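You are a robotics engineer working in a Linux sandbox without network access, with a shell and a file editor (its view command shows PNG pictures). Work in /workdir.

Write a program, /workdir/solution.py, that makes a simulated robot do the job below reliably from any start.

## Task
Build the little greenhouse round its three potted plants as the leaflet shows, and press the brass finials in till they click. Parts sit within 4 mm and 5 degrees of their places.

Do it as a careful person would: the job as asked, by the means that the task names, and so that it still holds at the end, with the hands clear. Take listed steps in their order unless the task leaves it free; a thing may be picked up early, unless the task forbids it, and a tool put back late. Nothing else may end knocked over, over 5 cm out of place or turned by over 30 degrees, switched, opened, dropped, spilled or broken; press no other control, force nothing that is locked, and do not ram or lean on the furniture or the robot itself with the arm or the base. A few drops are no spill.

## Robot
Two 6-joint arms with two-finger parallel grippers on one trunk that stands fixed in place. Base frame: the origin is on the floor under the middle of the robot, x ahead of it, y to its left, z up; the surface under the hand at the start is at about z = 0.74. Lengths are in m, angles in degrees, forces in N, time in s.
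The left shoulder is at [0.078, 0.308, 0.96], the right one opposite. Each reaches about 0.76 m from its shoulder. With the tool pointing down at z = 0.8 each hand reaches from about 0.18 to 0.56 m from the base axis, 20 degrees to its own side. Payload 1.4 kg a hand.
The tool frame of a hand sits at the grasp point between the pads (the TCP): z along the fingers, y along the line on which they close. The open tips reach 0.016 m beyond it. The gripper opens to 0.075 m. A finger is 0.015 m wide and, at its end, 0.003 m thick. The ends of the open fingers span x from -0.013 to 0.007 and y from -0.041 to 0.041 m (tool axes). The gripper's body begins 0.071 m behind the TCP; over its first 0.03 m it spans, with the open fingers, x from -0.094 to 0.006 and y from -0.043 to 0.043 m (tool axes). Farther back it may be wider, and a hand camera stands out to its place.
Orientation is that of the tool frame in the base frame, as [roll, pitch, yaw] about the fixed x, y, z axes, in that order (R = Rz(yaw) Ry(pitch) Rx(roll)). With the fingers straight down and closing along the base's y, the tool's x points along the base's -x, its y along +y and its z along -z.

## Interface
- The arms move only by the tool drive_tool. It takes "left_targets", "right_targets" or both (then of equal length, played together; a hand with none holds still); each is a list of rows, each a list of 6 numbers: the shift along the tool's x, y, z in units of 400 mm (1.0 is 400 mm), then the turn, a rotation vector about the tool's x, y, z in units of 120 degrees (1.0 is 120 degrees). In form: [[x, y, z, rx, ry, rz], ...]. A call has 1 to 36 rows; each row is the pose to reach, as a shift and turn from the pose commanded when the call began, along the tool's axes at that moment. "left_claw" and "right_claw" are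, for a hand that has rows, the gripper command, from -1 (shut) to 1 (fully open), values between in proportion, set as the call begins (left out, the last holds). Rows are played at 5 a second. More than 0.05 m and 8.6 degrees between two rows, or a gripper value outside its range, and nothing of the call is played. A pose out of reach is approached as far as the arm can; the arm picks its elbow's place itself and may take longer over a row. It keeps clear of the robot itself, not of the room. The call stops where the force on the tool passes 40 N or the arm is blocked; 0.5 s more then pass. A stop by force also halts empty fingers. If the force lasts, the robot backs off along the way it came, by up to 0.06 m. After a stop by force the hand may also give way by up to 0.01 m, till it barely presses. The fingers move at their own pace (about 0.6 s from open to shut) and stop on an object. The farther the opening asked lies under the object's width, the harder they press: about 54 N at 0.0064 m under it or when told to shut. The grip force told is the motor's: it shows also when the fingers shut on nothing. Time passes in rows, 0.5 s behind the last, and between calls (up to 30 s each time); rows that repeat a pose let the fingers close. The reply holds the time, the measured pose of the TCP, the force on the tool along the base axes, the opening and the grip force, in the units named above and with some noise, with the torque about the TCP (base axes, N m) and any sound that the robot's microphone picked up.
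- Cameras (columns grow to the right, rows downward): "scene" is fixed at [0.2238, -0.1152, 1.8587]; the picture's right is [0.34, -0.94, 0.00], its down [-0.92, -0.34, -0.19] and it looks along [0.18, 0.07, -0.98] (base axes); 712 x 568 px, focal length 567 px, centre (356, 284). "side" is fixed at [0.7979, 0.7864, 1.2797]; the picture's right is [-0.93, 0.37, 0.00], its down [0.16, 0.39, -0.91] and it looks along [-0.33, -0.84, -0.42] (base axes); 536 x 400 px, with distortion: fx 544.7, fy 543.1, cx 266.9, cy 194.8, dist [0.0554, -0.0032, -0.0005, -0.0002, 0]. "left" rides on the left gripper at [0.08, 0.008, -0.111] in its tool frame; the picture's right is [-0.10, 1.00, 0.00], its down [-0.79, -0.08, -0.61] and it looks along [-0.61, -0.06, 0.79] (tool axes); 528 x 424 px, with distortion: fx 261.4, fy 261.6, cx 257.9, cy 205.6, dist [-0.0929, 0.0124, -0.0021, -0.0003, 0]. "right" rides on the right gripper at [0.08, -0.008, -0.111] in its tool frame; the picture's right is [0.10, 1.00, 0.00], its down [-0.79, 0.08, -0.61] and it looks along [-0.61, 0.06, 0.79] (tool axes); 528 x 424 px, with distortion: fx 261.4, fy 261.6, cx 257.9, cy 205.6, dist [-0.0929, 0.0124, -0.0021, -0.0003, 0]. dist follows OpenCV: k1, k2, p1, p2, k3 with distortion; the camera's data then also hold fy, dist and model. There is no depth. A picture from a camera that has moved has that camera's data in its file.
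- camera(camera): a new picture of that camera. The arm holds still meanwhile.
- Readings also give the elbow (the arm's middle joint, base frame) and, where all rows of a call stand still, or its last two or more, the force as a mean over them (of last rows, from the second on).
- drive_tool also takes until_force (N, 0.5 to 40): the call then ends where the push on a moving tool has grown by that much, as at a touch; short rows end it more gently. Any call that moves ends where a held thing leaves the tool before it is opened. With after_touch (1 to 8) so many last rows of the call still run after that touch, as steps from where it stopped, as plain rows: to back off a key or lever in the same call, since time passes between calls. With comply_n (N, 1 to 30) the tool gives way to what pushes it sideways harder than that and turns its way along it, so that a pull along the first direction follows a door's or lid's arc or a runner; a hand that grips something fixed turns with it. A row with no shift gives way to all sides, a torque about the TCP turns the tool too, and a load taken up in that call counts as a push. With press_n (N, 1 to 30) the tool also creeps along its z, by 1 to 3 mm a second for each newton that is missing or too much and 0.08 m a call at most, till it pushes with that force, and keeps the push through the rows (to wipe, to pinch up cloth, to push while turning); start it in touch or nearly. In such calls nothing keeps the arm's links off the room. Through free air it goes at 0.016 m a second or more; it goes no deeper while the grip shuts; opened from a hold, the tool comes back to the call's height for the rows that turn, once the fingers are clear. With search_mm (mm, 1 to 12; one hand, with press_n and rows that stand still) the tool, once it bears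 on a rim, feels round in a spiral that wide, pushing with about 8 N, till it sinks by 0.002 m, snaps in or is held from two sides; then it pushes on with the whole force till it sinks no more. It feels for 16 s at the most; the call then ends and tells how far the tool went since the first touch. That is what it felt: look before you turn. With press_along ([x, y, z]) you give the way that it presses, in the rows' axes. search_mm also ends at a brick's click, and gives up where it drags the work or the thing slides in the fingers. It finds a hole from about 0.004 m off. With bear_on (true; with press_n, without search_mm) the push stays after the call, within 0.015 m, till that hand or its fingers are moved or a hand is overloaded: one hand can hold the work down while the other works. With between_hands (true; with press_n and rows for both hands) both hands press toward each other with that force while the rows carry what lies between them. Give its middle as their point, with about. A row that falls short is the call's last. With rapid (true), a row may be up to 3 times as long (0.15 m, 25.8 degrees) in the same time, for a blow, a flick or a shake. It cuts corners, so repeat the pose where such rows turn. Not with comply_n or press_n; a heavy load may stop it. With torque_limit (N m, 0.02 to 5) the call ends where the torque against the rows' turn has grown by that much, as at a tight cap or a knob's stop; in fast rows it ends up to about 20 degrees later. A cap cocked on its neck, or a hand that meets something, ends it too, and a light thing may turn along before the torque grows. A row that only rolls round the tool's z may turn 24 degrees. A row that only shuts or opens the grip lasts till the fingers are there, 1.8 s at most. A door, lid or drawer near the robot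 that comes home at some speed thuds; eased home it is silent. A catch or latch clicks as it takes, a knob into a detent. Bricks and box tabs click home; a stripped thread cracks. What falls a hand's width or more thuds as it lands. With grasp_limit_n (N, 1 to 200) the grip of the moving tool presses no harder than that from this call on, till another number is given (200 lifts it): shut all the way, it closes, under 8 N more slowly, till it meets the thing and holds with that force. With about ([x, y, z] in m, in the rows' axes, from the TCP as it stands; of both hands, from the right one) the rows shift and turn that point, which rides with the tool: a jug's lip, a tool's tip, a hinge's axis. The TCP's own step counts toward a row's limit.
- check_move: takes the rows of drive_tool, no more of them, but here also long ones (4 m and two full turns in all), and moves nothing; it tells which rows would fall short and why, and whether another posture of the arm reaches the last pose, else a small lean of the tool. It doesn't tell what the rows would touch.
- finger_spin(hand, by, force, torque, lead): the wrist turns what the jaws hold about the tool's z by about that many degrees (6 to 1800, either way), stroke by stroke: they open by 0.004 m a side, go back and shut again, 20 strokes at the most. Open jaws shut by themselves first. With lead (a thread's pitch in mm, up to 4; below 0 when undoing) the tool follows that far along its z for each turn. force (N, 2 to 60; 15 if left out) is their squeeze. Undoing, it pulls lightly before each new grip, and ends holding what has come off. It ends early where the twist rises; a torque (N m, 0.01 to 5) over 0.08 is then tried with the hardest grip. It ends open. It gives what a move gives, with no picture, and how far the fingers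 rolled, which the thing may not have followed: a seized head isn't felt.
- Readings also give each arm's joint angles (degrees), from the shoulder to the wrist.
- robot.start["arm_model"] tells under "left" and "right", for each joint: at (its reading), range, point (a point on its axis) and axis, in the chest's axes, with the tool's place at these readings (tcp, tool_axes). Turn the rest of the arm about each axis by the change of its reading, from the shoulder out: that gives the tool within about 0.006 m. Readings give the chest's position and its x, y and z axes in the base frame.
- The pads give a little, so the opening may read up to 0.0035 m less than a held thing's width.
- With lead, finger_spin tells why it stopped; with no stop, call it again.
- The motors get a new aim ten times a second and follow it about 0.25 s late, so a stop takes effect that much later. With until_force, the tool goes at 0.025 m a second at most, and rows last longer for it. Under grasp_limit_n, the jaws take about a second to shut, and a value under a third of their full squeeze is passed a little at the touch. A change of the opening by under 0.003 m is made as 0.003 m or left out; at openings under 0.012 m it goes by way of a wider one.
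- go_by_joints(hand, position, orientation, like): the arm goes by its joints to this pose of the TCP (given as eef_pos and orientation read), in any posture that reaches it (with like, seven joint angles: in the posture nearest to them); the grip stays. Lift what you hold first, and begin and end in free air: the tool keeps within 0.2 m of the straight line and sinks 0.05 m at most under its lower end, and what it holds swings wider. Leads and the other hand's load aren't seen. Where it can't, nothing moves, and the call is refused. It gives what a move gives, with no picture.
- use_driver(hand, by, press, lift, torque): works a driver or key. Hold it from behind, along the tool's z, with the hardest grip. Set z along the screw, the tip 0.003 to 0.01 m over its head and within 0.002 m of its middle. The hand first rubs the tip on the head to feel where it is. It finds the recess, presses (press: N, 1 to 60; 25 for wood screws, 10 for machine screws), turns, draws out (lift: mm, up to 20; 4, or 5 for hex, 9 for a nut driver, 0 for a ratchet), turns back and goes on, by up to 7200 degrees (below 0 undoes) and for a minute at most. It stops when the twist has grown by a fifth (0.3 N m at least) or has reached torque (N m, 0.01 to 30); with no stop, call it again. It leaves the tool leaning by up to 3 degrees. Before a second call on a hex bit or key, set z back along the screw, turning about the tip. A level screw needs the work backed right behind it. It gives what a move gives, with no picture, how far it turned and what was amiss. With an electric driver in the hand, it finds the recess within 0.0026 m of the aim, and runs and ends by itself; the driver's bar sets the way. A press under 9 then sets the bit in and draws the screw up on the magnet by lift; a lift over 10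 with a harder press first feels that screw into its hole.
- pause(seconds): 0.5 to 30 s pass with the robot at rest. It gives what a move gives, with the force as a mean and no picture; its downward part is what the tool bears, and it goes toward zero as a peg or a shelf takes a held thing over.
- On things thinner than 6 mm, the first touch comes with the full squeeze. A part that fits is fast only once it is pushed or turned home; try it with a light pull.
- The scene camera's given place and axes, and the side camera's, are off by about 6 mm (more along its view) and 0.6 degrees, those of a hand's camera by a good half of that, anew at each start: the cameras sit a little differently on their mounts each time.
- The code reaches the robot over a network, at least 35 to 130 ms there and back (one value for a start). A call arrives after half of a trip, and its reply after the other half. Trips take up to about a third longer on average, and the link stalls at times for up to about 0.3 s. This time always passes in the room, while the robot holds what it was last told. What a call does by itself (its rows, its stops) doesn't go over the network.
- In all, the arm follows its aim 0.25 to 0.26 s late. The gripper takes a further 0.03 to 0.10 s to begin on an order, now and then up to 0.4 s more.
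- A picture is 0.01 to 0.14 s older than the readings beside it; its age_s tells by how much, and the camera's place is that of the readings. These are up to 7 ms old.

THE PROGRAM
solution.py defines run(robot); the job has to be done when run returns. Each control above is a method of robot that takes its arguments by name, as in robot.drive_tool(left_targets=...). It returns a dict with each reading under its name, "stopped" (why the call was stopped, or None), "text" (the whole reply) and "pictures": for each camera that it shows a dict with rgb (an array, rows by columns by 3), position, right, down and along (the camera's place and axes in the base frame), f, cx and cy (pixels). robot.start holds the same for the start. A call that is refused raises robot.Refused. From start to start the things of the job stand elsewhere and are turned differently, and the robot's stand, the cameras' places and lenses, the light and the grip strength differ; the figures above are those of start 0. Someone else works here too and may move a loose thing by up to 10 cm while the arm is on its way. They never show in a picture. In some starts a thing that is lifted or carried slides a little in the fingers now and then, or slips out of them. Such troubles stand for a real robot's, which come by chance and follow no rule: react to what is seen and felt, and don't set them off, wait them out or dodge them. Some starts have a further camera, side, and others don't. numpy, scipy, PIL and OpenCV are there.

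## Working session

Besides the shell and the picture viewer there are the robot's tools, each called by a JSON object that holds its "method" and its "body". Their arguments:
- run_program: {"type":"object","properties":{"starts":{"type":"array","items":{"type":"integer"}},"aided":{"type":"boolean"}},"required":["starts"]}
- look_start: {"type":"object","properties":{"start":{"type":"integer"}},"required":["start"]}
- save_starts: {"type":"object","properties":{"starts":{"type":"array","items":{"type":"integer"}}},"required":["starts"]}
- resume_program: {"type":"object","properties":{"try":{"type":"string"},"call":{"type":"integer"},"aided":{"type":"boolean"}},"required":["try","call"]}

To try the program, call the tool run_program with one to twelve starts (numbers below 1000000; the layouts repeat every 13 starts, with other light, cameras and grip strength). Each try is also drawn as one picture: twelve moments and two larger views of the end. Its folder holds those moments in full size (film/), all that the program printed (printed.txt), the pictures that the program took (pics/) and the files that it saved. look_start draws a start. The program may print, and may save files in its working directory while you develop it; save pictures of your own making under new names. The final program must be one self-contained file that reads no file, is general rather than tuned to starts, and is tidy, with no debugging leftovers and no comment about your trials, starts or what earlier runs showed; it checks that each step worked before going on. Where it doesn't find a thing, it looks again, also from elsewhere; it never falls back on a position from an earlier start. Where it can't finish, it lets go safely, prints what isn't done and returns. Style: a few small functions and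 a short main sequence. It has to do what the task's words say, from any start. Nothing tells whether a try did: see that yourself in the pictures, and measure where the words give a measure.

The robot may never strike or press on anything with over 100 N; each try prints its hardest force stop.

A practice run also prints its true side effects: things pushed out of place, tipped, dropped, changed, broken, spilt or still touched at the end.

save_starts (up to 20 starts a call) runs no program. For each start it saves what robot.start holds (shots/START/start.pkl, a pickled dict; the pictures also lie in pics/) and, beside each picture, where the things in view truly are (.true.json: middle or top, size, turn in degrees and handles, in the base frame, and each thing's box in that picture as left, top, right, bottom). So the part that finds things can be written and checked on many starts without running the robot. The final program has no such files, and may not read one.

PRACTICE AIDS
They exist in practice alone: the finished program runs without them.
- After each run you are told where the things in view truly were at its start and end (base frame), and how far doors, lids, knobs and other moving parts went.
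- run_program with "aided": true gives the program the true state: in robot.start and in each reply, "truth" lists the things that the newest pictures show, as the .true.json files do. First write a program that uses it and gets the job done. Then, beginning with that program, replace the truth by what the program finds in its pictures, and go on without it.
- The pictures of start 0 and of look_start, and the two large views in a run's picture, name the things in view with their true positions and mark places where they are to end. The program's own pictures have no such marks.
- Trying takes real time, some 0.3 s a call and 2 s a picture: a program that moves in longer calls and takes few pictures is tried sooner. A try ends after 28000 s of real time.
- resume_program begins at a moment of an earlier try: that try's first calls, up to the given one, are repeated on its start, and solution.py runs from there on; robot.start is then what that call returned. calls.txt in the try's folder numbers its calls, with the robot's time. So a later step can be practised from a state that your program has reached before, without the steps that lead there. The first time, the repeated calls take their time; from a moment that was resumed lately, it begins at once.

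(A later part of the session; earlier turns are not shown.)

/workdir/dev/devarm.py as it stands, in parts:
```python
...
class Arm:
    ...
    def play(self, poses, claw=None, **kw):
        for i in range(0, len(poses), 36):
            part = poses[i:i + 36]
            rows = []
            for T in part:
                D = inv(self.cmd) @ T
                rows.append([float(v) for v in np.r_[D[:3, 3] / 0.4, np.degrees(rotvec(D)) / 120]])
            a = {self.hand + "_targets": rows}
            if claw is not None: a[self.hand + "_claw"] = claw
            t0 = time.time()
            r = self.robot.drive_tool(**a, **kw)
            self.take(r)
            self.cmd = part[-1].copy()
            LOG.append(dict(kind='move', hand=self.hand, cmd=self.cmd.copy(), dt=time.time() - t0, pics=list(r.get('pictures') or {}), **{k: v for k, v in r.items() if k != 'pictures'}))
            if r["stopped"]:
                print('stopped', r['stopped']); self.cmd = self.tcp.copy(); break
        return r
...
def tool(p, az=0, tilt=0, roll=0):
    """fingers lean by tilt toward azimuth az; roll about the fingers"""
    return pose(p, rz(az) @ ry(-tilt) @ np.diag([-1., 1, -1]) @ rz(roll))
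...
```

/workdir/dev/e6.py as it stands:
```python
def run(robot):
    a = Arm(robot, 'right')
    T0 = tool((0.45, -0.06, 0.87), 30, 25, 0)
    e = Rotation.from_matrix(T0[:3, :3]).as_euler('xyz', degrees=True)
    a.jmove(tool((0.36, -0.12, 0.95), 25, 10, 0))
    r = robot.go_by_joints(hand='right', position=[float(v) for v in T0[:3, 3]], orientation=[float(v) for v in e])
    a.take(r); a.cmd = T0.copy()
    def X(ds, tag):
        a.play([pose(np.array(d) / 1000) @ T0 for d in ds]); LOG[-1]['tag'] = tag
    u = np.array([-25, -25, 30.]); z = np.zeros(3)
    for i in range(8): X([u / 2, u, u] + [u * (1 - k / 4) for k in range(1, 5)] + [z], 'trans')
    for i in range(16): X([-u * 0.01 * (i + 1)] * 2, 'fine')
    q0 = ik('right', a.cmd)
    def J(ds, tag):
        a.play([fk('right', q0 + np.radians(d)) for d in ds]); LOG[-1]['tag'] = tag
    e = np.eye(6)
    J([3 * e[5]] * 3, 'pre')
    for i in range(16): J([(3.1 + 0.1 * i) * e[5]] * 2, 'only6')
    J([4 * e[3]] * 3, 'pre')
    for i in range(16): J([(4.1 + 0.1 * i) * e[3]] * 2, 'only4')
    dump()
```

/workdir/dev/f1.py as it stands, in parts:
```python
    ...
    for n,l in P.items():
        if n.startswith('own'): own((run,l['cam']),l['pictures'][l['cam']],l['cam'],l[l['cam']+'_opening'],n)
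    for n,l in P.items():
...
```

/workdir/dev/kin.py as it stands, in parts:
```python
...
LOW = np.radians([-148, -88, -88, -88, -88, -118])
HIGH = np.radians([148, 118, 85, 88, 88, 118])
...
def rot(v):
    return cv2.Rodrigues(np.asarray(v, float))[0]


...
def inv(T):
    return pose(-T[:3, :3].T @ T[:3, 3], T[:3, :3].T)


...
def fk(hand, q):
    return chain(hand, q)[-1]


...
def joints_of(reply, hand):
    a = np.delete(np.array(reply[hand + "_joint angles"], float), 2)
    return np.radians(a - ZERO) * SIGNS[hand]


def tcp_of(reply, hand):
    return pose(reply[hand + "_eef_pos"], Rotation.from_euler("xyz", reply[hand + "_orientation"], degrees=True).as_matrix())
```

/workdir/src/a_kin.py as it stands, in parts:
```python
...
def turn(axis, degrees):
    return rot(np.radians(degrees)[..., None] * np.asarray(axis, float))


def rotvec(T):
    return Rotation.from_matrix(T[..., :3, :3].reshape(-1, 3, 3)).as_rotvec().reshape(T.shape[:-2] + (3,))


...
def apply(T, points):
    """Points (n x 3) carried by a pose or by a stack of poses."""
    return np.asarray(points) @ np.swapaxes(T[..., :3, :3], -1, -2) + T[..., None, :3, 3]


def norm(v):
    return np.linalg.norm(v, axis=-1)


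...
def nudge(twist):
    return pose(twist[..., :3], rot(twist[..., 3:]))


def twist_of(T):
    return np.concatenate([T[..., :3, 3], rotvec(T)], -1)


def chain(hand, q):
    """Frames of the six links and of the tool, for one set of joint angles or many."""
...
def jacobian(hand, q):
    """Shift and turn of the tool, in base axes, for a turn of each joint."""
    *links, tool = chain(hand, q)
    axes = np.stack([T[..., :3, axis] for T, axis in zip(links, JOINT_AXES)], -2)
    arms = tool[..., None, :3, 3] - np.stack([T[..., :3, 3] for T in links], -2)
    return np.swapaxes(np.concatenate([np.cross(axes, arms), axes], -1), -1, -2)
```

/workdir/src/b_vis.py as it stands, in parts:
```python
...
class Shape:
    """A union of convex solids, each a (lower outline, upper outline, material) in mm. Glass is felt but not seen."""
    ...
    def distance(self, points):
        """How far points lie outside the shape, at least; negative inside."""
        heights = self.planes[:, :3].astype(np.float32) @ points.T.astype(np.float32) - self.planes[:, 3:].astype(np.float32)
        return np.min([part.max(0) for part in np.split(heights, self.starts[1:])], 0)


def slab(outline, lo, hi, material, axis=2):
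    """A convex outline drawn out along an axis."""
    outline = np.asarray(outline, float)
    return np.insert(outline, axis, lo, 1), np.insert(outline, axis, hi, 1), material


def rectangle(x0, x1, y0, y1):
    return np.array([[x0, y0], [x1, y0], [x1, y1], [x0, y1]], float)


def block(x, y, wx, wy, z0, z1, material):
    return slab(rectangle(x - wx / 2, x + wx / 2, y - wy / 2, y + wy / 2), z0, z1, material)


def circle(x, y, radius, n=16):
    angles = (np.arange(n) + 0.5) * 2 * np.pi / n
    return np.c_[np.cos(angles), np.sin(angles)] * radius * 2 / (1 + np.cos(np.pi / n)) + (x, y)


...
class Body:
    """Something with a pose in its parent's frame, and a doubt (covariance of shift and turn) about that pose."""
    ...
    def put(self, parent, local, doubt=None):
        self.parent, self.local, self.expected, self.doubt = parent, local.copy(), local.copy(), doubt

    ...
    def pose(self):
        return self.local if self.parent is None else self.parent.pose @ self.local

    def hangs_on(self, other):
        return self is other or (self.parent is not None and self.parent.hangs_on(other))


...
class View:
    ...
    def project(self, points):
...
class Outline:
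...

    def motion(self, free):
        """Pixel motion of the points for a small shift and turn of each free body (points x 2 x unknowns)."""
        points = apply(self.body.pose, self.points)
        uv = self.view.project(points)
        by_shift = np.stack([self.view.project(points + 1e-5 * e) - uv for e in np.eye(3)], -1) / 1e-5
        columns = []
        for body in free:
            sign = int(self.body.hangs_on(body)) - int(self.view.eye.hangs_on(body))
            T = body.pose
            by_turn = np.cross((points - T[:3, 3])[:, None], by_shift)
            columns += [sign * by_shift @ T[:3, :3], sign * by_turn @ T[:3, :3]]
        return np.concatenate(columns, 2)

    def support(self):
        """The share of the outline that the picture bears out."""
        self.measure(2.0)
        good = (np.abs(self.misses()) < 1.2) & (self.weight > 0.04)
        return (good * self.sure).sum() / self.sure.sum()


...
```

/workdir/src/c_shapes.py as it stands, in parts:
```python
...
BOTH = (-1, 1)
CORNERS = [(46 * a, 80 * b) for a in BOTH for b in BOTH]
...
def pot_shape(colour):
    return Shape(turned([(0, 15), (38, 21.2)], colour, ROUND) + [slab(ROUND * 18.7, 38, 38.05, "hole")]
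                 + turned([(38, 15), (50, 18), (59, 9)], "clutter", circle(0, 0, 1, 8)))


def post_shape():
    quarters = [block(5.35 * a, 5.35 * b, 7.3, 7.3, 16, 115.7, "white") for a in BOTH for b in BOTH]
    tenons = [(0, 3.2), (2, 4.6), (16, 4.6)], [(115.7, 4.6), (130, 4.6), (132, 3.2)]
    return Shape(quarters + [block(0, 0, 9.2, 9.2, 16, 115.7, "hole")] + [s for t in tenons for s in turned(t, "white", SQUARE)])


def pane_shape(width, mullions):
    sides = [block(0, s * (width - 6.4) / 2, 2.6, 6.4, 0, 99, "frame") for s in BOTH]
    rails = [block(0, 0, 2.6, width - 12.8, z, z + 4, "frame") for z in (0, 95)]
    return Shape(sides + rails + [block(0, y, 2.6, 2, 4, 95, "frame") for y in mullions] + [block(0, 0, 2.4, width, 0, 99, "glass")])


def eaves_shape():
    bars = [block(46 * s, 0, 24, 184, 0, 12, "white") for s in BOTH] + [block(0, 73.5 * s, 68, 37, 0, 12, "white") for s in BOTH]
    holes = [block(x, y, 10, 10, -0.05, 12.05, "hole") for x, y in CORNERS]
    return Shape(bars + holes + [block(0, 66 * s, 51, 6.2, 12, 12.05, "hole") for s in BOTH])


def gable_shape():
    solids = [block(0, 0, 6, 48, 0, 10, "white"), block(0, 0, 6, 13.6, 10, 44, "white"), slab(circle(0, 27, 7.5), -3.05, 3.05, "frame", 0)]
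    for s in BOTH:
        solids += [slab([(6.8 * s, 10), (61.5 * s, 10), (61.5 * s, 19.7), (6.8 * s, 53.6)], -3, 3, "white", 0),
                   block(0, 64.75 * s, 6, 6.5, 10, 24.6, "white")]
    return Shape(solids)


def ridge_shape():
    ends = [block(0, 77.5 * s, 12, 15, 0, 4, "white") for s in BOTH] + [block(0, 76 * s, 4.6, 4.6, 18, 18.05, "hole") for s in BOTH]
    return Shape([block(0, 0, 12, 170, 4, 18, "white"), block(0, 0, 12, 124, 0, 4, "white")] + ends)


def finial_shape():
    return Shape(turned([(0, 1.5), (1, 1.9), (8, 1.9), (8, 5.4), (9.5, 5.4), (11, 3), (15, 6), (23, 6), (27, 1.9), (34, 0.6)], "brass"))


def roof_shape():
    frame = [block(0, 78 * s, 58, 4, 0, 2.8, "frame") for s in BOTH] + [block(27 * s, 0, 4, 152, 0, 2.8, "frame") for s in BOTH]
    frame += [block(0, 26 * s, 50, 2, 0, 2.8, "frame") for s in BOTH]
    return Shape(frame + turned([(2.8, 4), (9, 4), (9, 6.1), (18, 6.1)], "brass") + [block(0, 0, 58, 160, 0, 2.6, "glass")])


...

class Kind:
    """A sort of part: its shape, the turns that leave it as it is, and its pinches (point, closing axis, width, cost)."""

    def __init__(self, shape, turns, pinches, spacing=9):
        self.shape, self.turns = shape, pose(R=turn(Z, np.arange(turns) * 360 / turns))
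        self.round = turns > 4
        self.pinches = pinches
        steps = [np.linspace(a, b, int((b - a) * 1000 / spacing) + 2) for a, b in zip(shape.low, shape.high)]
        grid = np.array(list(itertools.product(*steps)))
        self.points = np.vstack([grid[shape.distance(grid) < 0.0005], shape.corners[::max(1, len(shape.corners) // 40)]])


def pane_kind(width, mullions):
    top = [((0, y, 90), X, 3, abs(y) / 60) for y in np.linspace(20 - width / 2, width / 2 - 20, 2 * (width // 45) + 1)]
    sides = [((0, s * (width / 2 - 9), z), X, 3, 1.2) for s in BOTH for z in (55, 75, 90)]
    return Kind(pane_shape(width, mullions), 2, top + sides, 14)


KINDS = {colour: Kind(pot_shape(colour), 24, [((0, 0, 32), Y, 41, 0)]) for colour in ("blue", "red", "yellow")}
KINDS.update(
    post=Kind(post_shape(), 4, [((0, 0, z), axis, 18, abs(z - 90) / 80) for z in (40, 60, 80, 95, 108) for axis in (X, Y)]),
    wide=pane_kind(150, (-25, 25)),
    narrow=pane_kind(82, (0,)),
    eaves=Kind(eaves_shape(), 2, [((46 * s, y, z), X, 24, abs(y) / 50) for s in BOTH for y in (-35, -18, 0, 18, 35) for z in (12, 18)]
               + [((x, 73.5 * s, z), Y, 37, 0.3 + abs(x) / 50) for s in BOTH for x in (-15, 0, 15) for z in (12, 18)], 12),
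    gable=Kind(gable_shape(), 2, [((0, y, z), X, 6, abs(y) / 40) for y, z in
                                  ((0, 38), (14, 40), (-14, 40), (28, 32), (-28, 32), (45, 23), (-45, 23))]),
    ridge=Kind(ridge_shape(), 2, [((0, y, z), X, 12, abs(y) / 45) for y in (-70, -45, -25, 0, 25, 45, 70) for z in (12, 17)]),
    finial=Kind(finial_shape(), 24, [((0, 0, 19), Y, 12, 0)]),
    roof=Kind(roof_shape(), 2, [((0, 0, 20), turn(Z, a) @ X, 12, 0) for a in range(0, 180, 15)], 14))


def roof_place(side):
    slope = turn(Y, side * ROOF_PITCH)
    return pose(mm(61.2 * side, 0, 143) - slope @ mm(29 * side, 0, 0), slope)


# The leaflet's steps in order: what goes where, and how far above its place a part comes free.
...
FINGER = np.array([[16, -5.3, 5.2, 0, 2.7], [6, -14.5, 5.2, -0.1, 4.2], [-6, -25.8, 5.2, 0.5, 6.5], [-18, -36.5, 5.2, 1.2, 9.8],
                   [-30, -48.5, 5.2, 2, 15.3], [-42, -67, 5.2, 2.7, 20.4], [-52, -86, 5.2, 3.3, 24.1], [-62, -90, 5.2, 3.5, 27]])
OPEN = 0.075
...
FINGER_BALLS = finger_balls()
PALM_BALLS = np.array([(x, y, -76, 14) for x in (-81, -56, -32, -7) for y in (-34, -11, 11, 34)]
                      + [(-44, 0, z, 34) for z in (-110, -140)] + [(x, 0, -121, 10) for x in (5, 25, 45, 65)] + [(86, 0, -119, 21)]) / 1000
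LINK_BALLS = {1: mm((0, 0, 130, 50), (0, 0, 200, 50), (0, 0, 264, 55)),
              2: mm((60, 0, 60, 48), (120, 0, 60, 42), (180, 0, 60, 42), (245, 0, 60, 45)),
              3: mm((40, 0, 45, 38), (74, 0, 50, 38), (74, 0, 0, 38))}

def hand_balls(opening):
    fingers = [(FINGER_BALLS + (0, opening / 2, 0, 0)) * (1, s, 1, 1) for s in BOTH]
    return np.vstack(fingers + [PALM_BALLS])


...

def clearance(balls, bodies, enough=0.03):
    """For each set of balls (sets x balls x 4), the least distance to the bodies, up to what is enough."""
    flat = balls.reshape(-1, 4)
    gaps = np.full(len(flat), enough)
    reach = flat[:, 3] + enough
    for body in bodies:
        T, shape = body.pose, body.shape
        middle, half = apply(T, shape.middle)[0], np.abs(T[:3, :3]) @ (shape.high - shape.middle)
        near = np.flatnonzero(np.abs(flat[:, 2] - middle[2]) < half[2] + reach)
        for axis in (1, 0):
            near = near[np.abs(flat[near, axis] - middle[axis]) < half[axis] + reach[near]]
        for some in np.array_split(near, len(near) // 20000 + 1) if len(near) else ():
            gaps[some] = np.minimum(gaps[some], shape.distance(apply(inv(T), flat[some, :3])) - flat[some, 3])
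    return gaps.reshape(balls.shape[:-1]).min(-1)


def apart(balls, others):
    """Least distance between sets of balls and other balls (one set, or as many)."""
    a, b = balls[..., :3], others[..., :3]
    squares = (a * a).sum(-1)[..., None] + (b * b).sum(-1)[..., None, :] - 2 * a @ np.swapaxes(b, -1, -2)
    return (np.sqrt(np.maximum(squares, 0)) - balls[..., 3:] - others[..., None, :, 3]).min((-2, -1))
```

```bash
cd /workdir; python - <<'EOF'
s=open('src/b_vis.py').read()
a=s.index('    def motion(self, free):');b=s.index('    def support(self):')
s=s[:a]+'''    def motion(self, free):
        """Pixel motion of the points for a small shift and turn of each free body (points x 2 x unknowns)."""
        points = apply(self.body.pose, self.points)
        uv = self.view.project(points)
        by_shift = np.stack([self.view.project(points + 1e-5 * e) - uv for e in np.eye(3)], -1) / 1e-5
        columns = np.zeros((len(uv), 2, 6 * len(free)))
        for i, body in enumerate(free):
            sign = int(self.body.hangs_on(body)) - int(self.view.eye.hangs_on(body))
            if sign:
                T = body.pose
                by_turn = np.cross((points - T[:3, 3])[:, None], by_shift)
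                columns[..., 6 * i:6 * i + 6] = sign * np.concatenate([by_shift @ T[:3, :3], by_turn @ T[:3, :3]], 2)
        return columns

'''+s[b:]
open('src/b_vis.py','w').write(s)

s=open('src/c_shapes.py').read()
a=s.index('class Kind:');b=s.index('def roof_place')
s=s[:a]+'''class Kind:
    """A sort of part: its shape, how many turns about its z leave it as it is, the points by which it meets its place,
    and its pinches: point, closing axis, width, how far the tips go past the point, and cost."""

    def __init__(self, shape, turns, feet, pinches, spacing=9, skews=(0,), drops=(0,)):
        self.shape, self.turns = shape, pose(R=turn(Z, np.arange(turns) * 360 / turns))
        self.feet, self.pinches, self.skews, self.drops = mm(*feet), pinches, np.array(skews), mm(*drops)
        steps = [np.linspace(a, b, int((b - a) * 1000 / spacing) + 2) for a, b in zip(shape.low, shape.high)]
        grid = np.array(list(itertools.product(*steps)))
        points = np.vstack([grid[shape.distance(grid) < 0.0005], shape.corners[::max(1, len(shape.corners) // 40)]])
        self.balls = np.c_[points, np.full(len(points), 0.002)]


def pane_kind(width, mullions, skews):
    top = [((0, y, z), X, 3, 8, y / 60 + (z - 88) / 12) for y in np.arange(0, width / 2 - 10, 12) for z in (88, 95)]
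    side = [((0, width / 2 - 9, z), X, 3, 8, 1) for z in (30, 55, 80)]
    return Kind(pane_shape(width, mullions), 2, [(0, s * width / 2, 0) for s in BOTH], top + side, 14, skews, (0, 9, 18))


KINDS = {colour: Kind(pot_shape(colour), 24, [(0, 0, 0)], [((0, 0, 33), Y, 41, 9, 0)]) for colour in ("blue", "red", "yellow")}
KINDS.update(
    post=Kind(post_shape(), 4, [(0, 0, 0)], [((0, 0, z), Y, 18, 13, abs(z - 80) / 70) for z in (35, 55, 75, 92, 106)]),
    wide=pane_kind(150, (-25, 25), range(-20, 21, 4)),
    narrow=pane_kind(82, (0,), (0,)),
    eaves=Kind(eaves_shape(), 2, [(x, y, 0) for x, y in CORNERS],
               [((46, y, 7), X, 24, 5, abs(y) / 50) for y in (-36, -18, 0, 18, 36)]
               + [((x, 73.5, 7), Y, 37, 5, 0.4 + abs(x) / 50) for x in (-15, 0, 15)], 12),
    gable=Kind(gable_shape(), 2, [(0, 24 * s, 0) for s in BOTH],
               [((0, y, z), X, 6, 9, y / 30) for y, z in ((0, 32), (12, 38), (26, 31), (45, 21))]),
    ridge=Kind(ridge_shape(), 2, [(0, 66 * s, 0) for s in BOTH], [((0, y, 11), X, 12, 7, y / 45) for y in (0, 20, 45, 72)]),
    finial=Kind(finial_shape(), 24, [(0, 0, 0)], [((0, 0, 19), Y, 12, 4, 0)]),
    roof=Kind(roof_shape(), 2, [(29 * a, 66 * b, 0) for a in BOTH for b in BOTH],
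              [((0, 0, 14), turn(Z, a) @ X, 12, 6, 0) for a in range(0, 180, 15)]
              + [((x, 71, 1.4), Z, 3, 8, 1.5) for x in (-12, 12)] + [((20, y, 1.4), Z, 3, 8, 1) for y in (-50, 50)], 14))


'''+s[b:]
a=s.index('def hand_balls');b=s.index('def clearance')
s=s[:a]+'''def finger_shape(side):
    sections = [np.insert(rectangle(low, high, side * inner, side * outer), 2, z, 1) for z, low, high, inner, outer in FINGER]
    return Shape([(a, b, "finger") for a, b in zip(sections, sections[1:])])


FINGERS = [finger_shape(s) for s in BOTH]
PALM = Shape([block(-44, 0, 102, 96, -92, -60, "clutter"), slab(circle(-44, 0, 34, 8), -170, -92, "clutter"),
              block(30, 0, 90, 16, -129, -115, "clutter"), block(87, 0, 30, 40, -137, -116, "clutter")])
LINKS = {1: Shape([block(0, 0, 80, 90, 0, 300, "clutter")]), 2: Shape([block(125, 0, 320, 76, 20, 100, "clutter")]),
         3: Shape([block(55, 0, 110, 72, -36, 86, "clutter")])}
MOUNTS = {"left": pose(mm(80, 8, -111), rot(np.radians([-28.4, -31.35, 91.8]))),
          "right": pose(mm(80, -8, -111), rot(np.radians([-30.5, -27.7, 81.15])))}


def carried(T, balls):
    centres = apply(T, balls[..., :3])
    return np.concatenate([centres, np.broadcast_to(balls[..., 3:], centres.shape[:-1] + (1,))], -1)


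def hand_balls(T, opening):
    """Balls (x, y, z, radius) that fill the hand at each of the tool poses."""
    finger = FINGER_BALLS + np.asarray(opening)[..., None, None] * (0, 0.5, 0, 0)
    return np.concatenate([carried(T, finger), carried(T, finger * (1, -1, 1, 1)), carried(T, PALM_BALLS)], -2)


def hand_bodies(opening=OPEN):
    palm = Body("hand", PALM)
    return [palm] + [Body("finger", shape, palm, pose(s * opening / 2 * Y)) for s, shape in zip(BOTH, FINGERS)]


'''+s[b:]
s=s[:s.index('\n\ndef apart')]
open('src/c_shapes.py','w').write(s)
EOF
cat > src/d_arm.py <<'EOF'


# ---------------------------------------------------------------- an arm: where it truly is, and moving it against its friction

class Errors:
    """A Kalman filter for how an arm differs from its readings: where it stands, and several terms for each joint."""

    # Degrees for: offset, play, a remainder that holds only nearby, sag, and waves along the joint's range.
    SPREAD = np.radians([2.0, 0.07, 0.25, 0.5, 0.4, 0.4, 0.15, 0.15])
    PLAY, NEARBY = 1, 2

    def __init__(self, hand):
        self.hand = hand
        self.mean = np.zeros(6 + 6 * len(self.SPREAD))
        self.joints = self.mean[6:].reshape(6, -1)
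        self.joints[:, self.PLAY] = np.radians(-0.14)
        self.cov = np.diag(np.r_[mm(8, 8, 3), np.radians([0.1, 0.1, 0.6]), np.tile(self.SPREAD, 6)] ** 2)

    @property
    def stand(self):
        return nudge(self.mean[:6])

    def terms(self, q, strain=0.0):
        one = np.ones_like(q)
        lever = jacobian(self.hand, q)[..., 2, :] / 0.5
        return np.stack([one, one * strain, one, lever, np.sin(q), np.cos(q), np.sin(3 * q), np.cos(3 * q)], -1)

    def offset(self, q, strain=0.0):
        return (self.terms(q, strain) * self.joints).sum(-1)

    def travel(self, change):
        """The nearby remainder fades as the joints move on."""
        keep = np.exp(-norm(change) / np.radians(40)) * 0.99
        nearby = np.arange(6 + self.NEARBY, len(self.mean), len(self.SPREAD))
        self.mean[nearby] *= keep
        self.cov[nearby] *= keep
        self.cov[:, nearby] *= keep
        self.cov[nearby, nearby] += (1 - keep ** 2) * self.SPREAD[self.NEARBY] ** 2

    def slopes(self, q, strain):
        """The tool's shift and turn, in its own axes, for each unknown."""
        T = fk(self.hand, q)
        stand = np.block([[np.eye(3), np.cross(np.eye(3), T[:3, 3]).T], [np.zeros((3, 3)), np.eye(3)]])
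        joints = (jacobian(self.hand, q)[..., None] * self.terms(q, strain)).reshape(6, -1)
        return np.kron(np.eye(2), T[:3, :3].T) @ np.c_[stand, joints]

    def learn(self, slopes, before, after, twist):
        gain = self.cov @ slopes.T @ np.linalg.inv(before)
        self.mean += gain @ twist
        self.cov -= gain @ (before - after) @ gain.T


class Arm:
    """Joint angles here are those of the links, as well as they are known; aims are what the motors are told."""

    STIFFNESS = np.array([80, 80, 80, 12, 12, 12.0])

    def __init__(self, shop, hand):
        self.shop, self.hand, self.errors = shop, hand, Errors(hand)
        self.body, *self.fingers = hand_bodies()
        self.links = {k: Body("link", shape) for k, shape in LINKS.items()}
        self.bodies = [self.body] + self.fingers + list(self.links.values())
        self.eye = Body("eye", None, self.body, MOUNTS[hand])
        self.lag = np.radians([[0.5, 1.4, 1.1, 1.0, 0.75, 0.7]] * 2)
        self.held = self.reading = self.aim = None

    def read(self, reply):
        q = np.radians(np.delete(reply[self.hand + "_joint angles"], 2) - JOINT_ZERO) * JOINT_SIGNS[self.hand]
        J = jacobian(self.hand, q)[:3]
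        q = q + J.T @ np.linalg.solve(J @ J.T + 0.012 * np.eye(3), reply[self.hand + "_eef_pos"] - fk(self.hand, q)[:3, 3])
        if self.reading is None:
            self.reading = self.aim = q
        self.errors.travel(q - self.reading)
        self.reading, self.opening = q, reply[self.hand + "_opening"]
        self.force = np.array(reply[self.hand + "_force"])
        self.update()

    def update(self):
        self.strain = np.tanh((self.aim - self.reading) / np.radians(0.15))
        self.q = self.reading + self.errors.offset(self.reading, self.strain)
        self.show(self.q)

    def show(self, q):
        """Put the arm's bodies at these joint angles."""
        frames = self.frames(q)
        self.body.put(None, frames[-1])
        for k, link in self.links.items():
            link.put(None, frames[k])
        for s, finger in zip(BOTH, self.fingers):
            finger.put(self.body, pose(s * self.opening / 2 * Y))

    def frames(self, q):
        stand = self.errors.stand
        return [stand @ T for T in chain(self.hand, q)]

    def ik(self, T):
        return ik(self.hand, inv(self.errors.stand) @ T)

    def room(self, q):
        return np.minimum(room(q - self.errors.joints[:, 0]), np.degrees(q[..., 2] - LOW[2]) + 2)

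    def balls(self, q, opening):
        """Balls that fill the hand and the links, and how far the camera keeps from its own arm."""
        frames = self.frames(q)
        hand = hand_balls(frames[-1], opening)
        links = np.concatenate([carried(frames[k], balls) for k, balls in LINK_BALLS.items()], -2)
        own = norm(links[..., :3] - hand[..., -1:, :3]) - links[..., 3] - hand[..., -1:, 3]
        return np.concatenate([hand, links[..., 1:, :]], -2), own.min(-1)

    def sync(self):
        """Make the aim known by sending the arm to where it is."""
        T = fk(self.hand, self.reading)
        angles = Rotation.from_matrix(T[:3, :3]).as_euler("xyz", degrees=True)
        self.aim = self.reading
        self.shop.call("go_by_joints", hand=self.hand, position=T[:3, 3].tolist(), orientation=angles.tolist())

    def play(self, aims, opening=None, **options):
        """Send the motors through these aims, a row each. False if the robot stopped on the way."""
        rows, last = [], self.aim
        for aim in np.clip(aims, LOW - np.radians(4) * np.eye(6)[2], HIGH):
            step = twist_of(inv(fk(self.hand, last)) @ fk(self.hand, aim))
            count = int(max(norm(step[:3]) / 0.045, norm(step[3:]) / np.radians(7.8))) + 1
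            rows += list(np.linspace(last, aim, count + 1)[1:])
            last = aim
        if opening is not None:
            options[self.hand + "_claw"] = float(np.clip(2 * opening / OPEN - 1, -1, 1))
        for some in np.array_split(np.array(rows), (len(rows) + 35) // 36):
            twists = twist_of(inv(fk(self.hand, self.aim)) @ fk(self.hand, some)) / np.repeat([0.4, np.radians(120)], 3)
            self.aim = some[-1]
            if self.shop.call("drive_tool", **{self.hand + "_targets": twists.tolist()}, **options)["stopped"]:
                self.sync()
                return False
        return True

    def aims_for(self, path):
        """Aims that lead each joint by its lag in the way it is going."""
        slack = self.aim - (self.q - self.errors.offset(self.q))
        lean, leans = np.clip(slack / self.lag.mean(0), -1, 1), []
        for step in np.diff(np.vstack([self.q, path]), axis=0):
            lean = np.clip(lean + step / np.radians(0.03), -1, 1)
            leans.append(lean)
        return path - self.errors.offset(path) + np.array(leans) * np.where(np.array(leans) > 0, *self.lag), lean

    def follow(self, path, opening=None, free=True):
        """Go along joint angles. In free air, learn from the end of the move how far each joint lags."""
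        aims, lean = self.aims_for(np.vstack([path, path[-1]]))
        done = self.play(aims, opening)
        if done and free:
            slack = self.aim - (self.q - self.errors.offset(self.q))
            for lag, s in zip(self.lag, (1, -1)):
                lag += 0.6 * (lean == s) * np.clip(s * slack - lag, -0.01, 0.01)
            self.lag = np.clip(self.lag, np.radians(0.1), np.radians(3.5))
        return done

    def paced(self, corners, pace=0.04):
        """Rows along straight joint moves through the corners, slower at both ends."""
        q = np.vstack([np.linspace(a, b, 20) for a, b in zip(corners, corners[1:])])
        T = fk(self.hand, q)
        steps = twist_of(inv(T[:-1]) @ T[1:])
        way = np.r_[0, np.cumsum(np.max([norm(steps[:, :3]), 0.32 * norm(steps[:, 3:]), 0.25 * np.abs(np.diff(q, axis=0)).max(1)], 0))]
        marks = [0.0]
        while marks[-1] < way[-1] or len(marks) < 2:
            marks.append(marks[-1] + min(pace, 0.01 + 0.8 * marks[-1], 0.007 + 0.45 * (way[-1] - marks[-1])))
        return np.stack([np.interp(marks[1:], way, column) for column in q.T], 1)

    def straight(self, T, pace):
        """Joint angles along a straight move of the tool."""
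        start = self.body.pose
        twist = twist_of(inv(start) @ T)
        count = int(max(norm(twist[:3]), 0.3 * norm(twist[3:])) / pace) + 1
        return self.ik(start @ nudge(np.linspace(0, 1, count + 1)[1:, None] * twist))

    def line(self, T, pace=0.01, opening=None, free=True):
        return self.follow(self.straight(T, pace), opening, free)

    def grip(self, opening, force=200):
        return self.play([self.aim] * (2 if force > 60 else 6), opening, grasp_limit_n=force)

    def misses(self, T, points):
        """How far points of the tool frame have to go yet for the tool to be at a pose."""
        return apply(T, points) - apply(self.body.pose, points)

    def settle(self, T, points, within, tries=6):
        """Bring the tool to a pose so that the points are right within so much, sideways and in height.
        Every joint that is moved sticks and slips a little, so each try moves only those that are worth it."""
        scatter = np.radians([0.06, 0.12, 0.14, 0.25, 0.16, 0.22])
        weights = 1 / np.array([within[0], within[0], within[1]])
        for _ in range(tries):
            here = self.body.pose
            miss = np.r_[(self.misses(T, points) * weights).ravel() / np.sqrt(len(points)), rotvec(T @ inv(here)) / within[2]]
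            if norm(miss) < 1:
                return True
            J = jacobian(self.hand, self.q)
            moves = J[:3].T + np.cross(J[3:].T, (apply(here, points) - here[:3, 3])[:, None])
            A = np.vstack([(moves * weights).transpose(0, 2, 1).reshape(-1, 6) / np.sqrt(len(points)), J[3:] / within[2]])
            options = []
            for used in itertools.product((0, 1), repeat=6):
                step = np.linalg.solve((A * used).T @ (A * used) + 400 * np.eye(6), (A * used).T @ miss)
                options.append((norm(miss - A @ step) ** 2 + (norm(A.T) ** 2 * scatter ** 2) @ used + 1e9 * (not any(used)), list(step)))
            if not self.follow(self.q + np.array(min(options)[1])[None]):
                break
        return False
EOF
```

```text
(no output)
```

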